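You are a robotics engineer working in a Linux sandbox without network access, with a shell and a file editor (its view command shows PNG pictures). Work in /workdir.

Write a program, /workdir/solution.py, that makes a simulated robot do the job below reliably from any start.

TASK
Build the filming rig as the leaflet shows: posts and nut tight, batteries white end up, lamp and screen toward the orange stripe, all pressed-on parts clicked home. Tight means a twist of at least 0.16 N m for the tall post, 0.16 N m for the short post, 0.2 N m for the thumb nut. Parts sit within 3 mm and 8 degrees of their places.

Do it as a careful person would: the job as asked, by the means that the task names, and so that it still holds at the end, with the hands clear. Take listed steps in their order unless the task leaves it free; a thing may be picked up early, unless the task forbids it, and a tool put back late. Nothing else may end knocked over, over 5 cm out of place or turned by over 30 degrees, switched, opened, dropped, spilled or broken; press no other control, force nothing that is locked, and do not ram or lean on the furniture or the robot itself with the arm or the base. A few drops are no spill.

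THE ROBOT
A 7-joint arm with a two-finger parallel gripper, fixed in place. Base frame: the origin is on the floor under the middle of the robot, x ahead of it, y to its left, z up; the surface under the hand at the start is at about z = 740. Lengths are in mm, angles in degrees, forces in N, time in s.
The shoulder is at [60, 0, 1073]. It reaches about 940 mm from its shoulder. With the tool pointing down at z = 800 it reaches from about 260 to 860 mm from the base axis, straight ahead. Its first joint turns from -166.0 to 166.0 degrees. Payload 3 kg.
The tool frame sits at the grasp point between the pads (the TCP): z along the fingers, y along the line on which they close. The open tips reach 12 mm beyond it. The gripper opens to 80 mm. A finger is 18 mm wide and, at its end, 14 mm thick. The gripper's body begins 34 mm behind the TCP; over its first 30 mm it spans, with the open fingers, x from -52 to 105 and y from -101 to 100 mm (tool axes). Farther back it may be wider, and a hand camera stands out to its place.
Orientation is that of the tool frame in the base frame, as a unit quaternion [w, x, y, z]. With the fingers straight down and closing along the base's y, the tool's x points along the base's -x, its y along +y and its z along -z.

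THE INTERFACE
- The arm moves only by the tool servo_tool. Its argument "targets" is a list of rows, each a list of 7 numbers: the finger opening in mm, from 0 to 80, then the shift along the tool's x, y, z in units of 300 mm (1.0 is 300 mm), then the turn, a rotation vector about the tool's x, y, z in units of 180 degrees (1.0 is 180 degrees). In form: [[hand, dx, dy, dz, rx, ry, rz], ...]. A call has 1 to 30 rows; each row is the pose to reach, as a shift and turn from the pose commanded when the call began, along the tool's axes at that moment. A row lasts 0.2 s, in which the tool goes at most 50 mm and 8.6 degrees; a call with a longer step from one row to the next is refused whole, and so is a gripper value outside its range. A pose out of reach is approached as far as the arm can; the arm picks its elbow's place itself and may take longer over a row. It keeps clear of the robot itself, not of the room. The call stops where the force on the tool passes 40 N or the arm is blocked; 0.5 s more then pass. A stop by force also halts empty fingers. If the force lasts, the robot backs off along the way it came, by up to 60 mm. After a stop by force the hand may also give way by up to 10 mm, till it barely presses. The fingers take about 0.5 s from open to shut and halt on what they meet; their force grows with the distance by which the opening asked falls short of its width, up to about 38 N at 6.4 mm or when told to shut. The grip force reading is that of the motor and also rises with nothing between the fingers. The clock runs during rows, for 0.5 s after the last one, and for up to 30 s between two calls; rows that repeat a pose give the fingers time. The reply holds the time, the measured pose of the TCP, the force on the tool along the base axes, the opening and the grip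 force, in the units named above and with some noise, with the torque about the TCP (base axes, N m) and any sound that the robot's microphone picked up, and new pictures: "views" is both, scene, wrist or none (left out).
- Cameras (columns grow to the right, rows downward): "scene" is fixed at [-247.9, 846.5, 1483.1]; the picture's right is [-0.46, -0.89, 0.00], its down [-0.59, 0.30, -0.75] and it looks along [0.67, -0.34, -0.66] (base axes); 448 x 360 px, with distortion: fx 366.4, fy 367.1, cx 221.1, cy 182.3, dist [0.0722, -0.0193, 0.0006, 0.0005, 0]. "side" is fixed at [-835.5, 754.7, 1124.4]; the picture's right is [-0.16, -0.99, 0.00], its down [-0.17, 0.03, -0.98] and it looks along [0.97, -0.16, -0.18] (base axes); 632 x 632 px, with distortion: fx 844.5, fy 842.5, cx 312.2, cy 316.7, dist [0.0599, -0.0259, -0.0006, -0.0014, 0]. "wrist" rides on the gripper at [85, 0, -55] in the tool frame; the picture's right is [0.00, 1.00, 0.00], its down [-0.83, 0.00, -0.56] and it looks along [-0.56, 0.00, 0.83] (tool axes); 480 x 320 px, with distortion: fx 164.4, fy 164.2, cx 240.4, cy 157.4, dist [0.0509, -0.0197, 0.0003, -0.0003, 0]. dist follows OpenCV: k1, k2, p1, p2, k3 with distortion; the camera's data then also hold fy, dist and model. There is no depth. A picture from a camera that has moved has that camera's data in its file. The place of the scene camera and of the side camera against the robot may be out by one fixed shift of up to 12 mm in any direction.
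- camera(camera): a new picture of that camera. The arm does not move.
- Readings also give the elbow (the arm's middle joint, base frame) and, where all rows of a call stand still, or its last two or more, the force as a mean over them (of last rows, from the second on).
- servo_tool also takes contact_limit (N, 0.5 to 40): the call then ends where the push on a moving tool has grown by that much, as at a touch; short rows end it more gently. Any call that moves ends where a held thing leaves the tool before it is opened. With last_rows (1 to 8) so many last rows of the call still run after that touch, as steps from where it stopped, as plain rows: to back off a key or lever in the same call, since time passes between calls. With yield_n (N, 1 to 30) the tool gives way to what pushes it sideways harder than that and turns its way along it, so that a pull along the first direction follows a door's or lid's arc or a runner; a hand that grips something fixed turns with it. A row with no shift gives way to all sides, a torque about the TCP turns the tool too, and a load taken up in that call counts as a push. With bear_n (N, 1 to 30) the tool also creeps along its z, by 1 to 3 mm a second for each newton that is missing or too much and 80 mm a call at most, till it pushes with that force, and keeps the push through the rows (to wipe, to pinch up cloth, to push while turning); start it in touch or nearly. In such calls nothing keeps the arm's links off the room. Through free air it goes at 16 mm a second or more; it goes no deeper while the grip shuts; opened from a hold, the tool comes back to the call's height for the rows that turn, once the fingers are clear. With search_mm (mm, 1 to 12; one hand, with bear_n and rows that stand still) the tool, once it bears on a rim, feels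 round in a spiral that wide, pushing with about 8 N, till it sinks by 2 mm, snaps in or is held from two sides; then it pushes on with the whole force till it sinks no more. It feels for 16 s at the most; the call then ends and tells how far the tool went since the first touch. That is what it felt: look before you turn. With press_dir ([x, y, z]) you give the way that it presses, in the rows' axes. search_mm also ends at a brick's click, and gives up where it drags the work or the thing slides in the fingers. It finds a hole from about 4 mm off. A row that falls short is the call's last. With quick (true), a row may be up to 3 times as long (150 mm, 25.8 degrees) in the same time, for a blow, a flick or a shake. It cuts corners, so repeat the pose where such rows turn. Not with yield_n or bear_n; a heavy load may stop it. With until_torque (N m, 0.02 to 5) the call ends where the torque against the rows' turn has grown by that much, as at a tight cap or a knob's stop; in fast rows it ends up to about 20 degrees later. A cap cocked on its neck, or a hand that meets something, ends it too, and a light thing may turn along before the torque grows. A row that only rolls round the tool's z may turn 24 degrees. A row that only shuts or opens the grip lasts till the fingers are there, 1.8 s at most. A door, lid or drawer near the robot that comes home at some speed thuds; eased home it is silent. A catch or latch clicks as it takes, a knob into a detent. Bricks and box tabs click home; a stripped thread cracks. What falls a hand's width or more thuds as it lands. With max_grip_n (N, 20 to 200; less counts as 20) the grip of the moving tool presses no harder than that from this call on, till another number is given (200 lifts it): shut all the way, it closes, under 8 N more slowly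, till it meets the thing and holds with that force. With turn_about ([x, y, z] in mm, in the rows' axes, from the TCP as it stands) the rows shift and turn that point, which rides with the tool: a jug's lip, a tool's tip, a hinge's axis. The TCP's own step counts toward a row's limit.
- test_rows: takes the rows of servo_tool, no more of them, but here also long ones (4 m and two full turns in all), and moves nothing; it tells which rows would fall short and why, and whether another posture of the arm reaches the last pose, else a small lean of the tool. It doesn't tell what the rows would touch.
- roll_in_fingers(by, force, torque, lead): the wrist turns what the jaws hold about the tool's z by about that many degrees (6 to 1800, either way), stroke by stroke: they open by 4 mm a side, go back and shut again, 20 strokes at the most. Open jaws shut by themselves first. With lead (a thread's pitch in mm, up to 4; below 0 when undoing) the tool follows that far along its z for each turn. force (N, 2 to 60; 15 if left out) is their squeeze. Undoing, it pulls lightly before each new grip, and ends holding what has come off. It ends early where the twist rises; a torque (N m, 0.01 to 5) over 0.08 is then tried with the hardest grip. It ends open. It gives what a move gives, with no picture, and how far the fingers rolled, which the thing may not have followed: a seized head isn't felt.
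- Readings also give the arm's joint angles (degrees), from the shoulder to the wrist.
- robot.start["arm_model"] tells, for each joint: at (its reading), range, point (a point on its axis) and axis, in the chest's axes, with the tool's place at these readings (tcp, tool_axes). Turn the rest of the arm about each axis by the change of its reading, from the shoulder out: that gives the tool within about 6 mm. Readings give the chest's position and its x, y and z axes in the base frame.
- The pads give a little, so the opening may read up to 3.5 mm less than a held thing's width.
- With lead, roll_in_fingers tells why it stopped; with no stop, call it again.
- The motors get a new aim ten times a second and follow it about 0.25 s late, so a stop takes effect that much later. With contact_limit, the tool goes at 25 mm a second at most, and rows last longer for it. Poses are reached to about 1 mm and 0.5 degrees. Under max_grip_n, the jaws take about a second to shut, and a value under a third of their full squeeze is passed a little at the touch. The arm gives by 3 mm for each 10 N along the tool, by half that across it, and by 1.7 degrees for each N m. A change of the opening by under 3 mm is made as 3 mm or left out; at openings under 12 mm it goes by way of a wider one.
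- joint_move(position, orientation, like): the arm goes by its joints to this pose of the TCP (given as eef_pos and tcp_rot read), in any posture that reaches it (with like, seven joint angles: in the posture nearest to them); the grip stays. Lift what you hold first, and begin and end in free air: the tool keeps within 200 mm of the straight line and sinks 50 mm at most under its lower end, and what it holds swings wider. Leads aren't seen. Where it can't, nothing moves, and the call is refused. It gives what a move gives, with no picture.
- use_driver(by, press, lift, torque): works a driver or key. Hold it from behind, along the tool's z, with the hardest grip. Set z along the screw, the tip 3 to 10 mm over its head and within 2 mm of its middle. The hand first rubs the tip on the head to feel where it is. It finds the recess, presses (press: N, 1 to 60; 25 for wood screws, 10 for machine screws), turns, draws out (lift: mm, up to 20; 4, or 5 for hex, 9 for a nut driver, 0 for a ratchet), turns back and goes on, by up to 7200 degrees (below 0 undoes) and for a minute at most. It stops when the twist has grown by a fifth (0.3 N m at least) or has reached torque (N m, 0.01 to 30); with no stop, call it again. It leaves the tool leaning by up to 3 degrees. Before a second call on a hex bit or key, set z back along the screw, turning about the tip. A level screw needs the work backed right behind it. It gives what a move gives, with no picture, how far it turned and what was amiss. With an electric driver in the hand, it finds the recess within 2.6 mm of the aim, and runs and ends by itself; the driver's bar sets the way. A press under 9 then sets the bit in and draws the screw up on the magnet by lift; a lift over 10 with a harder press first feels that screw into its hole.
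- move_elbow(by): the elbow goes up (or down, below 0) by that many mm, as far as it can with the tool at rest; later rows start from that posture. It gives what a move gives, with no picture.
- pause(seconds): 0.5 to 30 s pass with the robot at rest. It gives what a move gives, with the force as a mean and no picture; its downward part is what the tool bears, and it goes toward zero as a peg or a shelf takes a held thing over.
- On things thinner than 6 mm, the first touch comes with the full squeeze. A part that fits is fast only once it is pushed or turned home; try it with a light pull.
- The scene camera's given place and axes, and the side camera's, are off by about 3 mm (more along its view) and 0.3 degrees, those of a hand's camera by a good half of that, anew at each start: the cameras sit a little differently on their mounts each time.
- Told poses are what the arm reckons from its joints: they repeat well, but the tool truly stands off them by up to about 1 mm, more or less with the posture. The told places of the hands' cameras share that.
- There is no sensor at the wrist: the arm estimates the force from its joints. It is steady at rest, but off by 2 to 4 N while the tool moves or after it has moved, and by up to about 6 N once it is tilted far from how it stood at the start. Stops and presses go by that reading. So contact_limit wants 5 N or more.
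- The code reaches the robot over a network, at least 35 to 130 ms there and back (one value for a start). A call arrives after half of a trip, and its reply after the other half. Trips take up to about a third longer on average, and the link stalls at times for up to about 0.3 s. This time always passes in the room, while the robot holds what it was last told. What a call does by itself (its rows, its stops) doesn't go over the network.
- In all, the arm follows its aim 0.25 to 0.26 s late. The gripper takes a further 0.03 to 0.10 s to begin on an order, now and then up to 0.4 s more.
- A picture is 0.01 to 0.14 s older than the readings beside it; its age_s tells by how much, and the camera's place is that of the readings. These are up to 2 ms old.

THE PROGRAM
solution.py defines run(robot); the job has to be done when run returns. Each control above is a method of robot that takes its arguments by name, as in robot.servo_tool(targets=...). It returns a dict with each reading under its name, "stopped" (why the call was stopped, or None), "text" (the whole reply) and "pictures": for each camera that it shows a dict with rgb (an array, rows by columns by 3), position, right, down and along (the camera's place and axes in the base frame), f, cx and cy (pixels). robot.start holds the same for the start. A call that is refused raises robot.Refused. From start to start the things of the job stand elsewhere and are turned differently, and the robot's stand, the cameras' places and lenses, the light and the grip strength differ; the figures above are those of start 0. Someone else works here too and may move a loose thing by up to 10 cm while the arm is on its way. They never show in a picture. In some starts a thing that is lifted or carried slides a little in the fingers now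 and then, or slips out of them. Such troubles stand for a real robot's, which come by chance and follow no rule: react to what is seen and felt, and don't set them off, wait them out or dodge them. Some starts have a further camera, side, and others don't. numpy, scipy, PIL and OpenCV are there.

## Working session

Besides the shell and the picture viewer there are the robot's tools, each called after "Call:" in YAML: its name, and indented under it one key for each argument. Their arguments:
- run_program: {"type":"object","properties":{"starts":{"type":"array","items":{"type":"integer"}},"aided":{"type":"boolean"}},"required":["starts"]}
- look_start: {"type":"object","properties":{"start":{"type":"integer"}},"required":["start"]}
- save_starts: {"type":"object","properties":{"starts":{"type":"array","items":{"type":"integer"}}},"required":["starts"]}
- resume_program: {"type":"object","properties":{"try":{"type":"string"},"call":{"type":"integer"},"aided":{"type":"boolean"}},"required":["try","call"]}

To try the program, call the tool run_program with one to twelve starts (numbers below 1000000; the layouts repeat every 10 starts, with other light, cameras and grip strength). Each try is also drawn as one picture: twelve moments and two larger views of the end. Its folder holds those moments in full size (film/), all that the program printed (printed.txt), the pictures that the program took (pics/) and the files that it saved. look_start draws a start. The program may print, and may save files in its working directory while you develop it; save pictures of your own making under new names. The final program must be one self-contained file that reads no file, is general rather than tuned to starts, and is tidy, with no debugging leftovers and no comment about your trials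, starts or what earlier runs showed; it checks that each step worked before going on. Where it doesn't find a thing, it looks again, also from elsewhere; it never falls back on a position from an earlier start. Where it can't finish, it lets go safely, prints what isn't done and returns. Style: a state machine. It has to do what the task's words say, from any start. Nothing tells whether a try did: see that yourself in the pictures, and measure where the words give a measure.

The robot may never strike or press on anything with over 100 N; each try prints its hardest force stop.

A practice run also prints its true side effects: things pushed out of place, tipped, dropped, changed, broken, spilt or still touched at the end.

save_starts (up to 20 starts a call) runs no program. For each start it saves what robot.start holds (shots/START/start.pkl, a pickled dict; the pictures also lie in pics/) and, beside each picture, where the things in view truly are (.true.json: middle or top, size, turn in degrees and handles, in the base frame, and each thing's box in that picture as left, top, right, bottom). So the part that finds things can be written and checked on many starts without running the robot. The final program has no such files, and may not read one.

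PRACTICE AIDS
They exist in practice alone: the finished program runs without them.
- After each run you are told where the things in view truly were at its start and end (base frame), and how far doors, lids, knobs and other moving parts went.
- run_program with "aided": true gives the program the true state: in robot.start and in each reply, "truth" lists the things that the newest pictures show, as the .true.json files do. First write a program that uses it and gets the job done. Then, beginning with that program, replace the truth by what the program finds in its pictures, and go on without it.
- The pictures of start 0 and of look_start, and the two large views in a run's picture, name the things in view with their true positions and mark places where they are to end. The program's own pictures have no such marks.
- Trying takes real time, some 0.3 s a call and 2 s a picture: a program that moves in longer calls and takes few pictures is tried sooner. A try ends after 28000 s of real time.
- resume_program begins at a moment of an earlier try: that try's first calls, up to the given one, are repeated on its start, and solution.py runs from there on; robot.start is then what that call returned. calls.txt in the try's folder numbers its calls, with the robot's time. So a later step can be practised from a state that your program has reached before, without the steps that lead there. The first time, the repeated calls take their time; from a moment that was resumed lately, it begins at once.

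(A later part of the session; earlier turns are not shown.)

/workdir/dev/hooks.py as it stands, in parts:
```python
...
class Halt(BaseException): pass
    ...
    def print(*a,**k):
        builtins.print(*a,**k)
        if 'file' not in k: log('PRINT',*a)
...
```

Call:
run_program:
  starts: [100,101,102,103,104,105,106,107,108]

```text
start 100: the program ran to its end; ended at 1463 s after 597 calls; force stops 0; side effects: none; picture: runs/044_start100/film.png
truly, at the start (base frame, mm): rig plate middle [494.0, 590.0, 757.0], turned -41.0 degrees; phone cradle middle [188.0, 840.0, 788.0], turned -18.0 degrees; smartphone middle [778.0, 441.0, 781.0], turned -46.0 degrees; microphone middle [746.0, 340.0, 795.0], turned -46.0 degrees; lamp filter middle [744.0, 407.0, 790.0], turned -46.0 degrees; battery middle [670.0, 419.0, 770.0], turned -46.0 degrees; battery middle [704.0, 383.0, 770.0], turned -46.0 degrees; tall post middle [308.0, 758.0, 776.0], turned 128.0 degrees; short post middle [467.0, 385.0, 764.0], turned 115.0 degrees; thumb nut middle [343.0, 506.0, 749.0], turned 169.0 degrees; video lamp middle [348.0, 834.0, 777.0], turned -63.0 degrees; battery cover middle [249.0, 557.0, 749.0], turned -57.0 degrees; top clamp middle [423.0, 461.0, 751.0], turned -35.0 degrees; microphone holder middle [566.0, 308.0, 762.0], turned -35.0 degrees; windscreen middle [698.0, 268.0, 762.0], turned -76.0 degrees
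truly, at the end (base frame, mm): rig plate middle [493.0, 591.0, 757.0], turned -41.0 degrees; phone cradle middle [491.0, 589.0, 799.0], turned -40.0 degrees; smartphone middle [505.0, 608.0, 798.0], turned -40.0 degrees; microphone middle [601.0, 510.0, 855.0], turned -10.0 degrees; lamp filter middle [384.0, 670.0, 861.0], turned -41.0 degrees; battery middle [388.0, 701.0, 873.0], turned 38.0 degrees; battery middle [413.0, 680.0, 873.0], turned 50.0 degrees; tall post middle [398.0, 687.0, 788.0], turned 119.0 degrees; short post middle [602.0, 510.0, 775.0], turned 121.0 degrees; thumb nut middle [479.0, 575.0, 772.0], turned -73.0 degrees; video lamp middle [395.0, 685.0, 849.0], turned -41.0 degrees; battery cover middle [400.0, 690.0, 896.0], turned -41.0 degrees; top clamp middle [509.0, 610.0, 838.0], turned -40.0 degrees; microphone holder middle [602.0, 510.0, 809.0], turned -16.0 degrees; windscreen middle [601.0, 510.0, 899.0], turned -57.0 degrees; parts block middle [731.0, 412.0, 752.0], turned -45.0 degrees
The rig is built.

start 101: the program ran to its end; ended at 1497 s after 618 calls; force stops 0; side effects: none; picture: runs/044_start101/film.png
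truly, at the start (base frame, mm): rig plate middle [515.0, 620.0, 757.0], turned -61.0 degrees; phone cradle middle [151.0, 801.0, 788.0], turned -86.0 degrees; smartphone middle [813.0, 439.0, 781.0], turned -51.0 degrees; microphone middle [772.0, 342.0, 795.0], turned -51.0 degrees; lamp filter middle [775.0, 409.0, 790.0], turned -51.0 degrees; battery middle [703.0, 427.0, 770.0], turned -51.0 degrees; battery middle [734.0, 388.0, 770.0], turned -51.0 degrees; tall post middle [252.0, 750.0, 776.0], turned 121.0 degrees; short post middle [422.0, 368.0, 764.0], turned 156.0 degrees; thumb nut middle [331.0, 487.0, 749.0], turned 156.0 degrees; video lamp middle [378.0, 834.0, 777.0], turned -52.0 degrees; battery cover middle [201.0, 653.0, 749.0], turned -44.0 degrees; top clamp middle [431.0, 498.0, 751.0], turned -63.0 degrees; microphone holder middle [605.0, 401.0, 762.0], turned -29.0 degrees; windscreen middle [710.0, 293.0, 762.0], turned -10.0 degrees
truly, at the end (base frame, mm): rig plate middle [503.0, 581.0, 757.0], turned -49.0 degrees; phone cradle middle [502.0, 579.0, 799.0], turned -49.0 degrees; smartphone middle [519.0, 594.0, 798.0], turned -49.0 degrees; microphone middle [599.0, 485.0, 855.0], turned -34.0 degrees; lamp filter middle [406.0, 675.0, 861.0], turned -49.0 degrees; battery middle [415.0, 704.0, 873.0], turned 26.0 degrees; battery middle [437.0, 680.0, 873.0], turned 36.0 degrees; tall post middle [423.0, 690.0, 788.0], turned 90.0 degrees; short post middle [599.0, 485.0, 775.0], turned 154.0 degrees; thumb nut middle [487.0, 567.0, 772.0], turned -93.0 degrees; video lamp middle [420.0, 688.0, 849.0], turned -49.0 degrees; battery cover middle [426.0, 693.0, 896.0], turned -49.0 degrees; top clamp middle [522.0, 597.0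, 838.0], turned -49.0 degrees; microphone holder middle [599.0, 485.0, 809.0], turned -18.0 degrees; windscreen middle [599.0, 485.0, 899.0], turned 2.0 degrees; parts block middle [764.0, 410.0, 752.0], turned -50.0 degrees
The rig is built.

start 102: the program ran to its end; ended at 1593 s after 647 calls; force stops 0; side effects: none; picture: runs/044_start102/film.png
truly, at the start (base frame, mm): rig plate middle [473.0, 589.0, 757.0], turned -43.0 degrees; phone cradle middle [172.0, 745.0, 788.0], turned -71.0 degrees; smartphone middle [743.0, 474.0, 781.0], turned -42.0 degrees; microphone middle [717.0, 372.0, 795.0], turned -42.0 degrees; lamp filter middle [710.0, 438.0, 790.0], turned -42.0 degrees; battery middle [636.0, 446.0, 770.0], turned -42.0 degrees; battery middle [673.0, 412.0, 770.0], turned -42.0 degrees; tall post middle [452.0, 772.0, 776.0], turned 120.0 degrees; short post middle [563.0, 322.0, 764.0], turned 105.0 degrees; thumb nut middle [323.0, 544.0, 749.0], turned 131.0 degrees; video lamp middle [353.0, 820.0, 777.0], turned -59.0 degrees; battery cover middle [278.0, 792.0, 749.0], turned -25.0 degrees; top clamp middle [412.0, 458.0, 751.0], turned -47.0 degrees; microphone holder middle [632.0, 339.0, 762.0], turned -32.0 degrees; windscreen middle [668.0, 204.0, 762.0], turned -49.0 degrees; parts block middle [710.0, 438.0, 752.0], turned -42.0 degrees
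truly, at the end (base frame, mm): rig plate middle [473.0, 588.0, 757.0], turned -43.0 degrees; phone cradle middle [472.0, 586.0, 799.0], turned -43.0 degrees; smartphone middle [487.0, 603.0, 798.0], turned -42.0 degrees; microphone middle [579.0, 504.0, 855.0], turned -26.0 degrees; lamp filter middle [366.0, 670.0, 861.0], turned -43.0 degrees; battery middle [371.0, 701.0, 873.0], turned 47.0 degrees; battery middle [395.0, 678.0, 873.0], turned 47.0 degrees; tall post middle [381.0, 687.0, 788.0], turned 96.0 degrees; short post middle [579.0, 504.0, 775.0], turned 123.0 degrees; thumb nut middle [458.0, 572.0, 772.0], turned -110.0 degrees; video lamp middle [378.0, 684.0, 849.0], turned -43.0 degrees; battery cover middle [383.0, 690.0, 896.0], turned -42.0 degrees; top clamp middle [490.0, 606.0, 838.0], turned -42.0 degrees; microphone holder middle [579.0, 504.0, 809.0], turned -15.0 degrees; windscreen middle [579.0, 504.0, 899.0], turned -15.0 degrees; parts block middle [699.0, 437.0, 752.0], turned -42.0 degrees
The rig is built.

start 103: the program ran to its end; ended at 1614 s after 643 calls; force stops 0; side effects: none; picture: runs/044_start103/film.png
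truly, at the start (base frame, mm): rig plate middle [511.0, 604.0, 757.0], turned -39.0 degrees; phone cradle middle [233.0, 826.0, 788.0], turned -95.0 degrees; smartphone middle [817.0, 451.0, 781.0], turned -53.0 degrees; microphone middle [773.0, 355.0, 795.0], turned -53.0 degrees; lamp filter middle [779.0, 422.0, 790.0], turned -53.0 degrees; battery middle [706.0, 443.0, 770.0], turned -53.0 degrees; battery middle [737.0, 403.0, 770.0], turned -53.0 degrees; tall post middle [291.0, 740.0, 776.0], turned 133.0 degrees; short post middle [510.0, 305.0, 764.0], turned 115.0 degrees; thumb nut middle [322.0, 546.0, 749.0], turned 145.0 degrees; video lamp middle [381.0, 827.0, 777.0], turned -19.0 degrees; battery cover middle [327.0, 615.0, 749.0], turned -52.0 degrees; top clamp middle [387.0, 520.0, 751.0], turned -34.0 degrees; microphone holder middle [540.0, 404.0, 762.0], turned -70.0 degrees; windscreen middle [613.0, 359.0, 762.0], turned -83.0 degrees
truly, at the end (base frame, mm): rig plate middle [511.0, 604.0, 757.0], turned -39.0 degrees; phone cradle middle [511.0, 602.0, 799.0], turned -39.0 degrees; smartphone middle [525.0, 621.0, 798.0], turned -39.0 degrees; microphone middle [623.0, 527.0, 855.0], turned -8.0 degrees; lamp filter middle [399.0, 679.0, 861.0], turned -39.0 degrees; battery middle [403.0, 710.0, 873.0], turned 6.0 degrees; battery middle [428.0, 690.0, 873.0], turned 25.0 degrees; tall post middle [412.0, 696.0, 788.0], turned 126.0 degrees; short post middle [623.0, 527.0, 775.0], turned 122.0 degrees; thumb nut middle [497.0, 587.0, 772.0], turned -95.0 degrees; video lamp middle [410.0, 694.0, 849.0], turned -39.0 degrees; battery cover middle [415.0, 700.0, 896.0], turned -39.0 degrees; top clamp middle [528.0, 623.0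, 838.0], turned -39.0 degrees; microphone holder middle [623.0, 527.0, 809.0], turned -81.0 degrees; windscreen middle [623.0, 527.0, 899.0], turned -33.0 degrees; parts block middle [783.0, 406.0, 752.0], turned -53.0 degrees
The rig is built.

start 104: the program ran to its end; ended at 1498 s after 607 calls; force stops 0; side effects: none; picture: runs/044_start104/film.png
truly, at the start (base frame, mm): rig plate middle [530.0, 577.0, 757.0], turned -40.0 degrees; phone cradle middle [183.0, 769.0, 788.0], turned -78.0 degrees; smartphone middle [788.0, 418.0, 781.0], turned -56.0 degrees; microphone middle [739.0, 324.0, 795.0], turned -56.0 degrees; lamp filter middle [748.0, 391.0, 790.0], turned -56.0 degrees; battery middle [677.0, 415.0, 770.0], turned -56.0 degrees; battery middle [705.0, 374.0, 770.0], turned -56.0 degrees; tall post middle [426.0, 786.0, 776.0], turned 131.0 degrees; short post middle [477.0, 420.0, 764.0], turned 170.0 degrees; thumb nut middle [332.0, 511.0, 749.0], turned 136.0 degrees; video lamp middle [353.0, 835.0, 777.0], turned -21.0 degrees; battery cover middle [353.0, 725.0, 749.0], turned -39.0 degrees; top clamp middle [431.0, 455.0, 751.0], turned -77.0 degrees; microphone holder middle [482.0, 351.0, 762.0], turned -61.0 degrees; windscreen middle [572.0, 229.0, 762.0], turned -36.0 degrees
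truly, at the end (base frame, mm): rig plate middle [529.0, 575.0, 757.0], turned -39.0 degrees; phone cradle middle [527.0, 573.0, 799.0], turned -40.0 degrees; smartphone middle [542.0, 591.0, 798.0], turned -40.0 degrees; microphone middle [640.0, 497.0, 855.0], turned -39.0 degrees; lamp filter middle [417.0, 651.0, 861.0], turned -39.0 degrees; battery middle [422.0, 682.0, 873.0], turned 56.0 degrees; battery middle [446.0, 661.0, 873.0], turned 46.0 degrees; tall post middle [432.0, 669.0, 788.0], turned 109.0 degrees; short post middle [640.0, 497.0, 775.0], turned -168.0 degrees; thumb nut middle [515.0, 558.0, 772.0], turned -100.0 degrees; video lamp middle [429.0, 666.0, 849.0], turned -39.0 degrees; battery cover middle [434.0, 672.0, 896.0], turned -39.0 degrees; top clamp middle [544.0, 594.0, 838.0], turned -39.0 degrees; microphone holder middle [640.0, 497.0, 809.0], turned -72.0 degrees; windscreen middle [640.0, 497.0, 899.0], turned -31.0 degrees; parts block middle [739.0, 388.0, 752.0], turned -55.0 degrees
The rig is built.

start 105: the program ran to its end; ended at 1391 s after 575 calls; force stops 0; side effects: none; picture: runs/044_start105/film.png
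truly, at the start (base frame, mm): rig plate middle [508.0, 594.0, 757.0], turned -52.0 degrees; phone cradle middle [193.0, 822.0, 788.0], turned -55.0 degrees; smartphone middle [810.0, 438.0, 781.0], turned -38.0 degrees; microphone middle [792.0, 334.0, 795.0], turned -38.0 degrees; lamp filter middle [780.0, 400.0, 790.0], turned -38.0 degrees; battery middle [705.0, 401.0, 770.0], turned -38.0 degrees; battery middle [745.0, 371.0, 770.0], turned -38.0 degrees; tall post middle [315.0, 687.0, 776.0], turned 123.0 degrees; short post middle [552.0, 375.0, 764.0], turned 145.0 degrees; thumb nut middle [325.0, 550.0, 749.0], turned 155.0 degrees; video lamp middle [355.0, 826.0, 777.0], turned -34.0 degrees; battery cover middle [211.0, 642.0, 749.0], turned -45.0 degrees; top clamp middle [431.0, 485.0, 751.0], turned -46.0 degrees; microphone holder middle [453.0, 328.0, 762.0], turned -34.0 degrees; windscreen middle [641.0, 189.0, 762.0], turned -48.0 degrees
truly, at the end (base frame, mm): rig plate middle [520.0, 568.0, 757.0], turned -51.0 degrees; phone cradle middle [518.0, 566.0, 799.0], turned -50.0 degrees; smartphone middle [536.0, 582.0, 798.0], turned -50.0 degrees; microphone middle [614.0, 469.0, 855.0], turned -20.0 degrees; lamp filter middle [425.0, 665.0, 861.0], turned -51.0 degrees; battery middle [436.0, 694.0, 873.0], turned 23.0 degrees; battery middle [455.0, 668.0, 873.0], turned 37.0 degrees; tall post middle [443.0, 679.0, 788.0], turned 102.0 degrees; short post middle [613.0, 470.0, 775.0], turned 156.0 degrees; thumb nut middle [503.0, 554.0, 772.0], turned -92.0 degrees; video lamp middle [440.0, 677.0, 849.0], turned -51.0 degrees; battery cover middle [446.0, 681.0, 896.0], turned -51.0 degrees; top clamp middle [539.0, 583.0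, 838.0], turned -50.0 degrees; microphone holder middle [613.0, 470.0, 809.0], turned -39.0 degrees; windscreen middle [614.0, 469.0, 899.0], turned -24.0 degrees; parts block middle [764.0, 403.0, 752.0], turned -38.0 degrees
The rig is built.

start 106: the program ran to its end; ended at 1499 s after 613 calls; force stops 0; side effects: none; picture: runs/044_start106/film.png
truly, at the start (base frame, mm): rig plate middle [527.0, 611.0, 757.0], turned -48.0 degrees; phone cradle middle [173.0, 778.0, 788.0], turned -81.0 degrees; smartphone middle [792.0, 434.0, 781.0], turned -33.0 degrees; microphone middle [783.0, 329.0, 795.0], turned -33.0 degrees; lamp filter middle [766.0, 394.0, 790.0], turned -33.0 degrees; battery middle [691.0, 389.0, 770.0], turned -33.0 degrees; battery middle [733.0, 362.0, 770.0], turned -33.0 degrees; tall post middle [263.0, 745.0, 776.0], turned 148.0 degrees; short post middle [606.0, 392.0, 764.0], turned 129.0 degrees; thumb nut middle [313.0, 488.0, 749.0], turned 102.0 degrees; video lamp middle [382.0, 790.0, 777.0], turned -47.0 degrees; battery cover middle [255.0, 552.0, 749.0], turned -43.0 degrees; top clamp middle [342.0, 580.0, 751.0], turned -53.0 degrees; microphone holder middle [581.0, 344.0, 762.0], turned -29.0 degrees; windscreen middle [658.0, 315.0, 762.0], turned -38.0 degrees
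truly, at the end (base frame, mm): rig plate middle [532.0, 586.0, 757.0], turned -43.0 degrees; phone cradle middle [530.0, 584.0, 799.0], turned -44.0 degrees; smartphone middle [546.0, 601.0, 798.0], turned -43.0 degrees; microphone middle [637.0, 500.0, 855.0], turned -12.0 degrees; lamp filter middle [426.0, 670.0, 861.0], turned -43.0 degrees; battery middle [431.0, 700.0, 873.0], turned 2.0 degrees; battery middle [455.0, 677.0, 873.0], turned 44.0 degrees; tall post middle [440.0, 686.0, 788.0], turned 106.0 degrees; short post middle [637.0, 501.0, 775.0], turned 149.0 degrees; thumb nut middle [517.0, 570.0, 772.0], turned -137.0 degrees; video lamp middle [438.0, 683.0, 849.0], turned -43.0 degrees; battery cover middle [443.0, 689.0, 896.0], turned -43.0 degrees; top clamp middle [548.0, 603.0, 838.0], turned -44.0 degrees; microphone holder middle [637.0, 501.0, 809.0], turned -13.0 degrees; windscreen middle [637.0, 500.0, 899.0], turned -22.0 degrees; parts block middle [758.0, 391.0, 752.0], turned -33.0 degrees
The rig is built.

start 107: the program ran to its end; ended at 1296 s after 498 calls; force stops 0; side effects: none; picture: runs/044_start107/film.png
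truly, at the start (base frame, mm): rig plate middle [660.0, 150.0, 757.0], turned -90.0 degrees; phone cradle middle [604.0, 525.0, 788.0], turned -86.0 degrees; smartphone middle [805.0, -193.0, 781.0], turned -59.0 degrees; microphone middle [751.0, -284.0, 795.0], turned -59.0 degrees; lamp filter middle [763.0, -218.0, 790.0], turned -59.0 degrees; battery middle [694.0, -190.0, 770.0], turned -59.0 degrees; battery middle [720.0, -233.0, 770.0], turned -59.0 degrees; tall post middle [602.0, 363.0, 776.0], turned 99.0 degrees; short post middle [386.0, 18.0, 764.0], turned 84.0 degrees; thumb nut middle [475.0, 265.0, 749.0], turned 78.0 degrees; video lamp middle [675.0, 384.0, 777.0], turned -106.0 degrees; battery cover middle [497.0, 347.0, 749.0], turned -123.0 degrees; top clamp middle [542.0, 236.0, 751.0], turned -107.0 degrees; microphone holder middle [536.0, -109.0, 762.0], turned -85.0 degrees; windscreen middle [410.0, -151.0, 762.0], turned -70.0 degrees
truly, at the end (base frame, mm): rig plate middle [660.0, 149.0, 757.0], turned -90.0 degrees; phone cradle middle [657.0, 149.0, 799.0], turned -90.0 degrees; smartphone middle [680.0, 150.0, 798.0], turned -90.0 degrees; microphone middle [669.0, 14.0, 855.0], turned -30.0 degrees; lamp filter middle [647.0, 284.0, 861.0], turned -90.0 degrees; battery middle [673.0, 300.0, 873.0], turned -16.0 degrees; battery middle [673.0, 267.0, 873.0], turned -1.0 degrees; tall post middle [669.0, 284.0, 788.0], turned 100.0 degrees; short post middle [670.0, 14.0, 775.0], turned 88.0 degrees; thumb nut middle [638.0, 149.0, 772.0], turned -176.0 degrees; video lamp middle [666.0, 284.0, 849.0], turned -90.0 degrees; battery cover middle [673.0, 284.0, 896.0], turned -90.0 degrees; top clamp middle [684.0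, 149.0, 838.0], turned -89.0 degrees; microphone holder middle [670.0, 14.0, 809.0], turned -71.0 degrees; windscreen middle [669.0, 14.0, 899.0], turned -39.0 degrees; leaflet middle [858.0, 162.0, 873.0], turned -92.0 degrees
The rig is built.

start 108: the program ran to its end; ended at 1512 s after 612 calls; force stops 0; side effects: none; picture: runs/044_start108/film.png
truly, at the start (base frame, mm): rig plate middle [507.0, 581.0, 757.0], turned -39.0 degrees; phone cradle middle [277.0, 845.0, 788.0], turned -39.0 degrees; smartphone middle [792.0, 447.0, 781.0], turned -43.0 degrees; microphone middle [765.0, 345.0, 795.0], turned -43.0 degrees; lamp filter middle [759.0, 412.0, 790.0], turned -43.0 degrees; battery middle [685.0, 420.0, 770.0], turned -43.0 degrees; battery middle [721.0, 386.0, 770.0], turned -43.0 degrees; tall post middle [340.0, 701.0, 776.0], turned 127.0 degrees; short post middle [472.0, 318.0, 764.0], turned 106.0 degrees; thumb nut middle [311.0, 541.0, 749.0], turned 99.0 degrees; video lamp middle [368.0, 794.0, 777.0], turned -49.0 degrees; battery cover middle [269.0, 594.0, 749.0], turned -56.0 degrees; top clamp middle [471.0, 445.0, 751.0], turned -64.0 degrees; microphone holder middle [592.0, 298.0, 762.0], turned -31.0 degrees; windscreen middle [652.0, 335.0, 762.0], turned -62.0 degrees; parts block middle [759.0, 412.0, 752.0], turned -43.0 degrees
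truly, at the end (base frame, mm): rig plate middle [505.0, 582.0, 757.0], turned -39.0 degrees; phone cradle middle [504.0, 580.0, 799.0], turned -39.0 degrees; smartphone middle [519.0, 598.0, 798.0], turned -39.0 degrees; microphone middle [616.0, 504.0, 855.0], turned -40.0 degrees; lamp filter middle [392.0, 658.0, 861.0], turned -40.0 degrees; battery middle [397.0, 689.0, 873.0], turned 50.0 degrees; battery middle [422.0, 668.0, 873.0], turned 53.0 degrees; tall post middle [407.0, 675.0, 788.0], turned 119.0 degrees; short post middle [616.0, 503.0, 775.0], turned 99.0 degrees; thumb nut middle [491.0, 565.0, 772.0], turned -151.0 degrees; video lamp middle [405.0, 672.0, 849.0], turned -40.0 degrees; battery cover middle [410.0, 678.0, 896.0], turned -40.0 degrees; top clamp middle [520.0, 601.0, 838.0], turned -40.0 degrees; microphone holder middle [616.0, 503.0, 809.0], turned -26.0 degrees; windscreen middle [616.0, 504.0, 899.0], turned -58.0 degrees; parts block middle [749.0, 411.0, 752.0], turned -43.0 degrees
The rig is built.
```

```bash
cd /workdir; cp solution.py /tmp/solution_044.py; ls runs/044_start100 runs/044_start100/film; for s in runs/044_start10*; do echo $s $(cat $s/printed.txt | tr '\n' '|'); done; ls runs/044_start100/pics | head -3; tail -3 runs/044_start100/calls.txt | cut -c1-300
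```

```text
runs/044_start100:
calls.txt
film
film.png
pics
printed.txt
solution.py

runs/044_start100/film:
00_0s.png
01_43s.png
02_121s.png
03_151s.png
04_228s.png
05_323s.png
06_481s.png
07_663s.png
08_918s.png
09_1087s.png
10_1276s.png
11_1463s.png
runs/044_start100 The rig is built.|
runs/044_start101 The rig is built.|
runs/044_start102 The rig is built.|
runs/044_start103 The rig is built.|
runs/044_start104 The rig is built.|
runs/044_start105 The rig is built.|
runs/044_start106 The rig is built.|
runs/044_start107 The rig is built.|
runs/044_start108 The rig is built.|
000_scene.json
000_scene.png
000_side.json
595 1453.3 s camera
596 1460.2 s servo_tool
597 1462.7 s servo_tool
```

View /workdir/runs/044_start103/film.png

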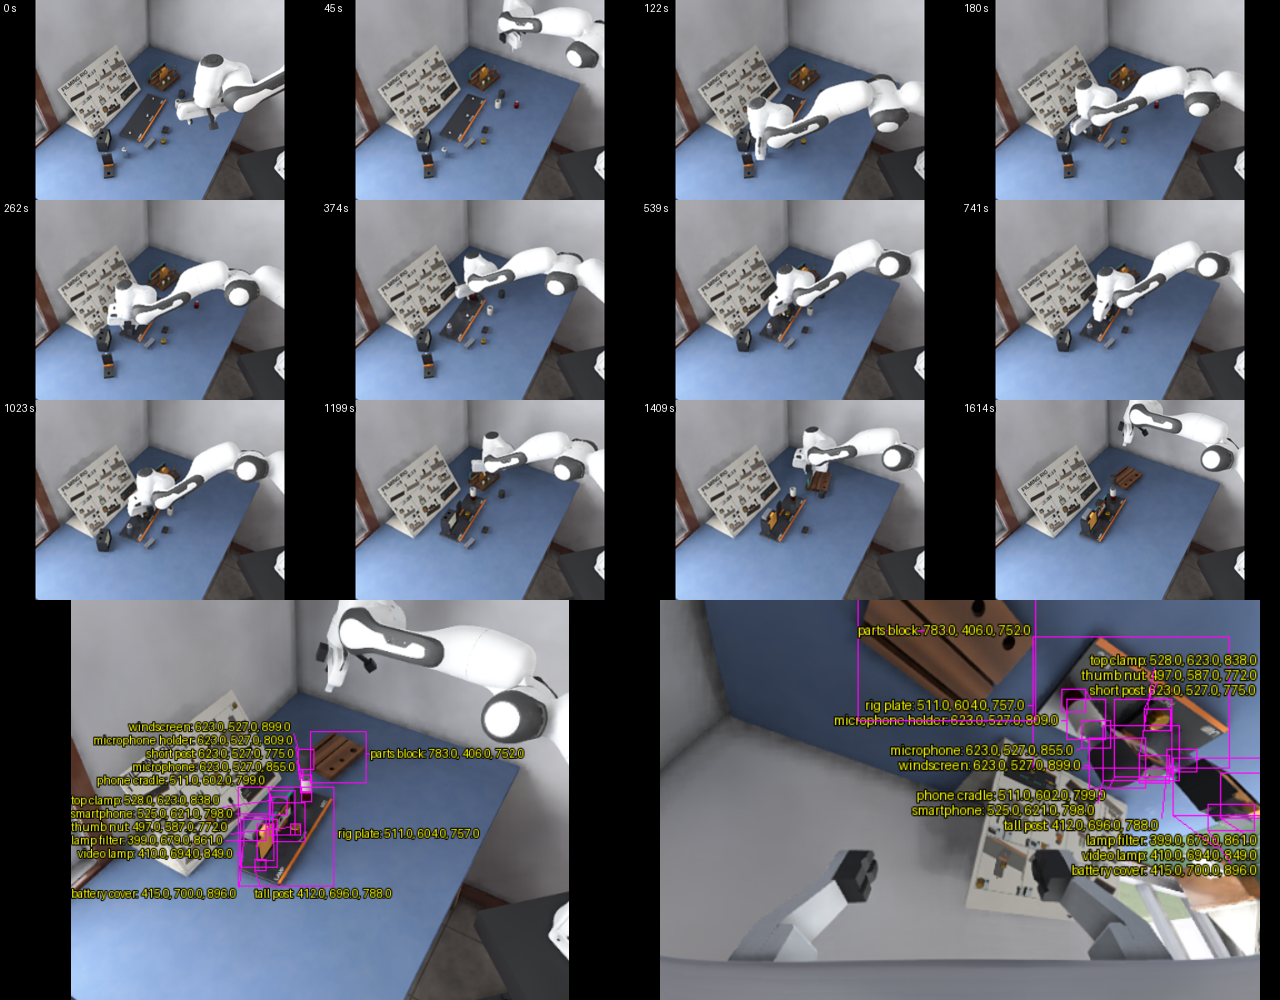

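```bash
cd /workdir; export OMP_NUM_THREADS=1 OPENBLAS_NUM_THREADS=1; cat dev/crop.py dev/st.py dev/gym.py dev/lies.py dev/ed.py; grep -n "nut" runs/043_start97/log.txt | cut -c1-220 | head -40
```

```text
# raw crops round the truth of a part: python3 dev/crop.py name run:call[,call] ...
exec(open('/workdir/dev/st.py').read())
n=sys.argv[1]; rows=[]
for a in sys.argv[2:]:
    run,cs=a.split(':'); ims=[]
    for c in [k for k in (int(f[-8:-4]) for f in sorted(glob.glob('runs/'+run+'/v*.pkl'))) if k<=int(cs)][-4:]:
        S,r,v,P=load('runs/'+run,c); t=[t for t in r['truth'] if NAMES.get(t['name'],t['name'])==n.replace('left ','').replace('right ','')]
        m=np.array(t[0]['centre']) if t else apply(P[n],SHAPES[n].middle); s=2.5; w=int(os.environ.get('W',75))
        u=v.project(m[None])[0][0]; x,y=int(np.clip(u[0]-w,0,480-2*w)*s),int(np.clip(u[1]-w,0,320-2*w)*s)
        ims.append(draw(v,[],s)[y:y+int(2*w*s),x:x+int(2*w*s)])
    rows.append(np.hstack(ims))
cv2.imwrite('pics/a.png',np.vstack(rows))
# loads a snapshot for offline planning: exec(open('dev/st.py').read()); arm,b,pl,pi,F=state(run,call)
__n=__name__; __name__='x'; exec(open('/workdir/dev/ov.py').read()); exec(open('/workdir/dev/hooks.py').read()); __name__=__n
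def log(*a): print(*a)
def state(run,c):
    S=snap('runs/'+run,c+1); b=Bench(S['bench']['shoulder']); vars(b).update(S['bench']); arm=Arm.__new__(Arm); vars(arm).update(S['arm'])
    pl=Planner(arm,b); vars(pl).update(S['planner']); pi=Pilot(arm,b); pi.load=S['pilot']['load']; F=Finder.__new__(Finder); vars(F).update(S['finder'],arm=arm,bench=b,pilot=pi)
    return arm,b,pl,pi,F
def view(run,c,F=None):
    S,r,v,P=load('runs/'+run,c); DEV['truth']=r.get('truth',[]); return v
def costs(c): return {k:round(float(v),1) for k,v in c.items() if v>.5}
# the recoveries of a batch: python3 dev/gym.py 038 [start...]
import sys,glob,re
for d in sorted(glob.glob('/workdir/runs/%s_start*'%sys.argv[1])):
    if sys.argv[2:] and d.split('start')[1] not in sys.argv[2:]: continue
    L=open(d+'/log.txt').read().split('\n'); print('---',d.split('/')[-1],[l for l in L if '==' in l][-1:]); on=False; prev=None
    for l in L:
        w=l.split(' ')
        if len(w)<2: continue
        k=w[1]
        if k=='PRINT' and 'purpose' not in l or k=='DROP':
            on=True
            if w[1:]!=prev: print(l[:120])
            prev=w[1:]
        elif k=='CHECK': on=False
        elif k=='lie':
            e=sorted(map(float,re.findall(r' (\d\.\d\d)',l.split('=>')[0])))[::-1]; print('  ',w[0],'lie',w[2],'2nd %.2f'%(e+[0,0])[1],l.split('=>')[1].replace('0.00','0').replace('1.00','1').replace('  ',' '))
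        elif on and k=='MOVE': print('  ',l.split('{')[0][:70])
        elif k=='SLID' and on: print('  ',l[:80])
# re-runs every recorded best_lie offline: python3 dev/lies.py [-v] run-prefixes... [name=part] ; prints evidence, right/wrong
__name__0=__name__; __name__='x'; exec(open('/workdir/dev/ov.py').read()); exec(open('/workdir/dev/hooks.py').read())
__name__=__name__0; import re,multiprocessing as mp
OUT=[]
def log(*a): OUT.append(' '.join(map(str,a)))
def cases(d):
    L=open(d+'/log.txt').read().split('\n'); vs=sorted(int(f[-8:-4]) for f in glob.glob(d+'/v*.pkl')); prev=0; seen=set()
    for l in L:
        m=re.match(r'#(\d+) (\w+) ?(.*)',l)
        if not m: continue
        c=int(m[1])
        if m[2]=='lie' and c not in seen:
            seen.add(c); n=re.match(r'([a-z ]+?) \d',m[3])[1]; cs=[v for v in vs if prev<v<=c][-4:]
            if len(cs)>1: yield d,n,cs
        if m[2] in('lie','MOVE','held','refit','PRINT','DROP'): prev=c
def work(case):
    d,n,cs=case; S=snap(d,cs[0]); b=Bench(S['bench']['shoulder']); vars(b).update(S['bench'])
    arm=Arm.__new__(Arm); arm.shoulder=b.shoulder; F=Finder.__new__(Finder); vars(F).update(S['finder'],arm=arm,bench=b,pilot=None); F.refuted=[]
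    rs=[pickle.load(open('%s/v%04d.pkl'%(d,c),'rb')) for c in cs]; V=[View(r,F.mount,cast_of(d),TINT) for r in rs]; DEV['truth']=[t for r in rs for t in r['truth']]
    A=0; y=0
    for v in V: e=apply(v.tool,CAMERA); u=v.tool[:3,:3]@SIGHT; M=np.eye(3)-np.outer(u,u); A=A+M; y=y+M@e
    mid=np.linalg.solve(A,y); far=min(np.linalg.norm(mid-v.camera[:3,3]) for v in V)>max(215,1.25*(SHAPES[n].radius+70)+10); radius=135 if far else 25+SHAPES[n].radius/2
    b.mislay(n,mid); OUT.clear(); t=time.time(); e,P,base=F.best_lie(n,V,mid,radius); t=time.time()-t
    key='battery' if 'battery' in n else n; T=[x for x in DEV['truth'] if NAMES.get(x['name'],x['name'])==key]
    T=[x for x in T if key!='battery' or all(np.linalg.norm(apply(p,BATTERY.middle)-x['centre'])>5 for k,p in b.places.items() if 'battery' in k)]
    m=apply(P,SHAPES[n].middle); T=min(T,key=lambda x:np.linalg.norm(m-x['centre']),default=None)
    there=T is not None and np.hypot(*(mid-T['centre'])[:2])<radius+5
    err=np.linalg.norm(m-T['centre']) if T else 999; good=err<7 and abs(tilt_of(P)-T['tilt'])<15
    return d[5:].replace('start',''),cs[-1],n,far,there,good,err,e,t,'%d/%.0f'%(T['tilt'] if T else -1,tilt_of(P)),list(OUT)
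if __name__0=='__main__':
    a=sys.argv[1:]; names=[x[5:] for x in a if x.startswith('name=')]; calls=[int(x[2:]) for x in a if x.startswith('c=')]
    C=[c for p in a if p[0]=='0' for d in sorted(glob.glob('runs/'+p+'*')) if os.path.exists(d+'/log.txt') for c in cases(d) if (not names or c[1] in names) and (not calls or c[2][-1] in calls)]
    R=mp.get_context('fork').Pool(2).map(work,C,1)
    for far in (True,False):
        G=[r for r in R if r[3]==far]; print('SEEK' if far else 'EXAMINE','time %.1f'%np.mean([r[8] for r in G] or [0]))
        print(' true :',' '.join('%s%02d'%(r[2][:3],100*r[7]) for r in sorted(G,key=lambda r:r[7]) if r[5]))
        print(' false:',' '.join('%s%02d%s'%(r[2][:3],100*r[7],'(%s#%d)'%r[:2]*bool(r[7]>.2)) for r in sorted(G,key=lambda r:-r[7]) if not r[4] and not r[5] and r[7]>.1))
        print(' wrong:',' '.join('%s%02d(%s#%d e%.0f t%s)'%(r[2][:3],100*r[7],r[0],r[1],r[6],r[9]) for r in G if r[4] and not r[5]))
    if '-v' in a:
        for r in R: print(r[0],r[1],*r[10])
def sub(p,*pairs):
    p='/workdir/src/'+p; s=open(p).read()
    for a,b in zip(pairs[::2],pairs[1::2]):
        assert a in s,(p,a); s=s.replace(a,b)
    open(p,'w').write(s)
def between(p,a,b,new):
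    p='/workdir/src/'+p; s=open(p).read(); i=s.index(a); j=s.index(b,i) if b else len(s); open(p,'w').write(s[:i]+new+s[j:])
1:#0 GYM ['tall post', 'short post', 'cradle', 'nut', 'lamp', 'holder', 'left battery']
8:#44 search nut 0.39:0.38 ERR(0.1 -0.2 0.2)
100:#357 == PLAN nut real 619s sim 909
101:#357 MOVE MOUNT nut (0, 0, 17.5) lean 0 {}
102:#359 refit nut s0.68 n71 c0.54 d(-0.9 0.3 -0.0|0.0 0.0 -0.0) ERR(-0.4 0.6 0.6)
104:#369 DROP nut row 6 foot 61 w 0.0
105:#369 PRINT nut, carry: dropped on purpose
106:#369 == RECOVER nut real 631s sim 929
107:#372 == PLAN nut real 632s sim 934
108:#381 lie nut 2821 (517 242 r135) 0.39 0.05 0.03 0.14 0.69 0.39 0.63 0.29 0.35 0.03 0.14 0.04 0.00 => 0.69 up(0.00 1.00 -0.00) at(460 269 753)  ERR(-1.0 0.7 0.8 t88/90)
109:#389 lie nut 185 (460 268 r34) 0.21 0.02 0.02 0.52 0.48 0.31 0.23 0.19 0.02 0.02 => 0.52 up(0.00 1.00 -0.00) at(460 268 753)  ERR(-1.3 0.4 0.8 t88/90)
110:#389 MOVE TURN nut (0, 0, 13) lean 60 {'grip': 2, 'tilt': 5, 'table': 5, 'lean': 12}
111:#391 refit nut s0.87 n60 c0.47 d(0.0 0.3 0.0|-0.0 0.0 -0.8) ERR(-1.4 0.8 0.8 t88/90)
113:#400 held nut s0.96 n23 c0.99 d(0.8 0.5 -1.0|-0.0 0.0 0.0) s0 0.74 c0 0.99 w24.4 ERR(-0.2 0.6 0.2 t162/16) ERR(-0.6 0.9 1.5 t162/16)
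114:#417 lie nut 185 (292 419 r34) 0.37 0.03 0.24 0.19 0.17 0.24 0.31 0.03 => 0.37 up(-0.00 0.00 1.00) at(289 418 750)  ERR(-0.5 0.6 0.6 t180/0)
115:#417 == PLAN nut real 677s sim 1018
116:#417 MOVE MOUNT nut (0, 0, 17.5) lean 0 {}
117:#419 refit nut s0.80 n72 c0.77 d(0.7 0.4 0.0|0.0 -0.0 0.0) ERR(0.1 1.0 0.6 t180/0)
119:#427 held nut s1.00 n32 c0.54 d(-0.3 0.2 -0.4|-0.0 -0.2 -0.0) s0 1.00 c0 0.54 w24.4 ERR(-1.3 0.6 -0.5 t180/0) ERR(-1.7 0.5 -0.1 t180/0)
204:#774 PRINT nut, screw: the nut does not get tight
205:#774 == RECOVER nut real 1161s sim 2311
207:#780 == PLAN nut real 1165s sim 2321
208:#789 lie nut 2769 (638 149 r135) 0.30 0.04 0.04 0.06 0.55 0.36 0.54 0.40 0.29 0.08 0.06 0.04 0.00 => 0.55 up(-0.00 1.00 0.00) at(676 202 764)  ERR(0.5 0.4 1.0 t88/90)
209:#797 lie nut 185 (676 202 r34) 0.26 0.03 0.05 0.06 0.57 0.55 0.27 0.28 0.24 0.04 0.02 0.07 0.00 => 0.57 up(-0.00 1.00 0.00) at(677 203 764)  ERR(0.6 0.9 1.0 t88/90)
210:#797 MOVE NUDGE nut (0, 0, 0) lean 90 {'cramp': 77, 'way': 9, 'rolls': 4}
211:#799 refit nut s0.82 n59 c0.77 d(-0.1 0.8 -0.0|0.0 0.0 3.2) ERR(0.5 1.2 1.0 t88/90)
212:#816 lie nut 185 (586 202 r34) 0.28 0.04 0.02 0.00 0.17 0.18 0.15 0.19 0.29 0.04 0.01 0.03 => 0.29 up(0.00 -0.00 -1.00) at(620 205 761)  ERR(-0.2 1.1 0.8 t180/180)
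213:#824 lie nut 185 (619 205 r34) 0.39 0.06 0.03 0.02 0.20 0.23 0.23 0.24 0.40 0.05 0.05 0.02 0.00 => 0.40 up(0.00 -0.00 -1.00) at(619 205 761)  ERR(-0.7 1.2 0.8 t180/180)
214:#824 == PLAN nut real 1205s sim 2413
215:#824 MOVE TURN nut (0, 0, 5) lean 0 {'grip': 2, 'turns': 70}
216:#827 refit nut s0.67 n71 c0.60 d(0.6 -0.8 0.0|-0.0 -0.0 0.0) ERR(-0.1 0.4 0.8 t180/180)
218:#836 held nut s1.00 n33 c0.71 d(-0.9 0.5 -0.8|-0.0 -0.2 0.0) s0 1.00 c0 0.71 w24.4 ERR(0.6 0.5 -0.1 t179/180) ERR(0.6 1.6 0.7 t179/180)
219:#853 lie nut 185 (334 393 r34) 0.49 0.02 0.19 0.18 0.20 0.26 0.42 0.02 => 0.49 up(0.01 0.02 1.00) at(333 395 751)  ERR(-0.6 0.8 2.0 t180/1)
220:#853 == PLAN nut real 1247s sim 2478
221:#853 MOVE TURN nut (0, 0, 13) lean 0 {'grip': 3}
222:#855 refit nut s0.83 n71 c0.77 d(-0.0 -0.3 0.0|0.0 0.0 0.0) ERR(-0.6 0.6 2.0 t180/1)
224:#861 held nut s1.00 n30 c0.84 d(-0.7 0.7 0.5|-0.0 -0.2 -0.0) s0 0.97 c0 0.84 w23.3 ERR(0.7 0.5 0.8 t179/0) ERR(0.5 1.5 0.3 t179/0)
225:#877 lie nut 185 (317 451 r34) 0.40 0.03 0.20 0.21 0.25 0.19 0.33 0.02 => 0.40 up(0.00 0.00 1.00) at(317 452 750)  ERR(0.1 1.0 0.6 t180/0)
226:#877 == PLAN nut real 1266s sim 2516
227:#877 MOVE MOUNT nut (0, 0, 15.5) lean 0 {'table': 3}
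```

```bash
cd /workdir; export OMP_NUM_THREADS=1 OPENBLAS_NUM_THREADS=1; W=36 python3 dev/crop.py nut 043_start97:389 043_start97:417 043_start97:824 043_start97:359 043_start91:400 && python3 -c "
import cv2;a=cv2.imread('pics/a.png');cv2.imwrite('pics/a.png',cv2.resize(a,None,fx=1.3,fy=1.3,interpolation=cv2.INTER_CUBIC))"
```

```text
(no output)
```

View /workdir/pics/a.png

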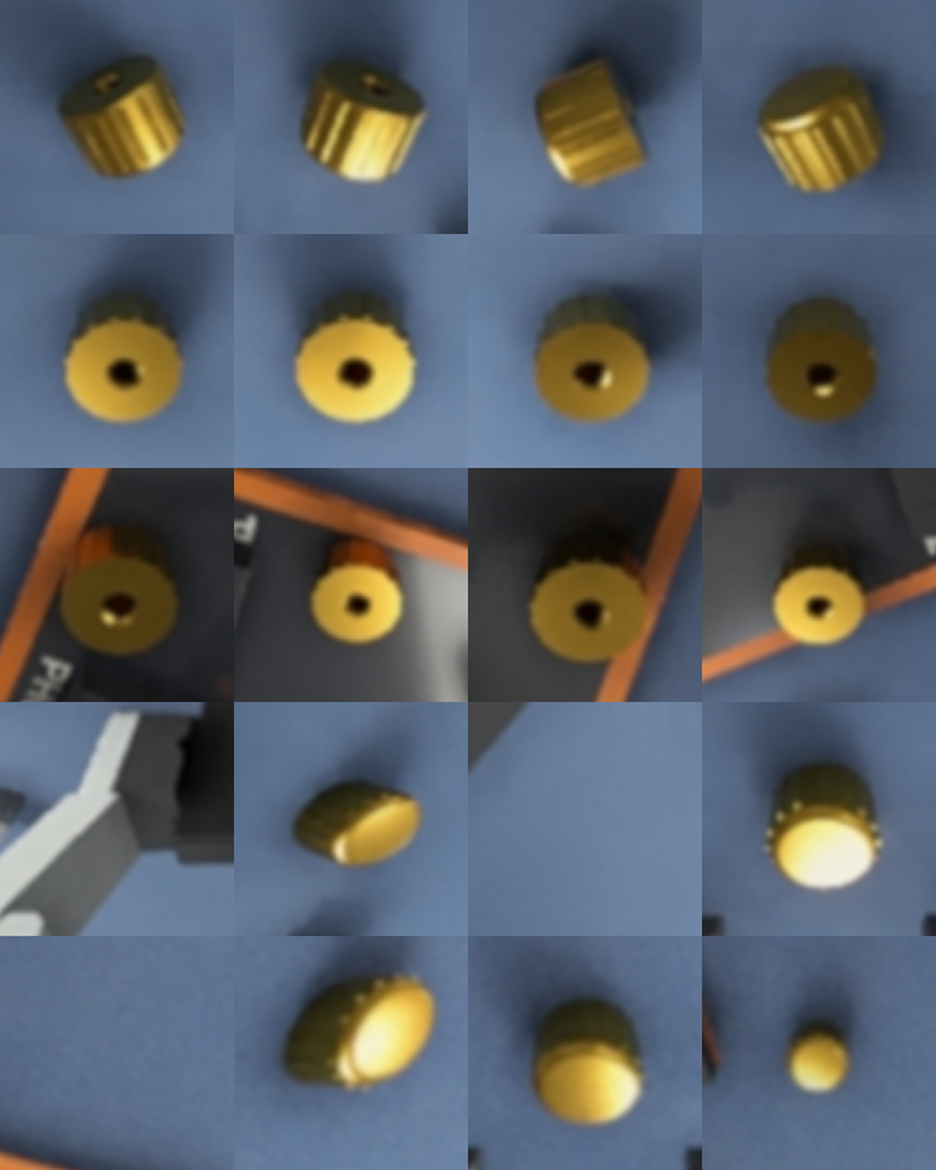

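```bash
cd /workdir; python3 - <<'E'
import glob,re,collections
C=collections.defaultdict(list)
for f in sorted(glob.glob('runs/0[34]*/log.txt')):
    for l in open(f):
        m=re.match(r'#(\d+) lie ([a-z ]+?) \d+ \(.* r(\d+)\).*=> (\d\.\d\d) up\(\S+ \S+ (\S+)\).*ERR\((\S+) (\S+) ([-\d.]+)(?: y\S+?)?(?: t(\d+)/(\d+))?\)',l)
        if m and m[3]!='135' and abs(float(m[6]))+abs(float(m[7]))<12:
            t=int(m[9] or 0); e=int(m[10] or 0)
            if t<30 or t>150: C[m[2]].append(('ok' if abs(t-e)<40 else 'BAD')+':%d'%t+('' if abs(t-e)<40 else '(%s#%s %s)'%(f[5:-8],m[1],m[4])))
for n,v in C.items(): print(n,dict(collections.Counter(v)))
E
```

```text
cover {'ok:0': 1}
clamp {'ok:0': 1}
nut {'ok:0': 5, 'BAD:180(043_start97#417 0.37)': 1, 'ok:180': 2, 'BAD:180(043_start97#853 0.49)': 1, 'BAD:180(043_start97#877 0.40)': 1, 'BAD:180(043_start97#930 0.50)': 1, 'BAD:180(043_start97#958 0.39)': 1, 'BAD:180(043_start97#1011 0.48)': 1, 'BAD:180(043_start97#1039 0.47)': 1, 'BAD:180(043_start97#1067 0.49)': 1, 'BAD:180(043_start97#1107 0.49)': 1}
phone {'ok:0': 3}
short post {'ok:0': 6}
tall post {'ok:0': 6}
cradle {'ok:0': 5}
lamp {'ok:0': 4}
holder {'ok:0': 4}
left battery {'ok:0': 4}
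```

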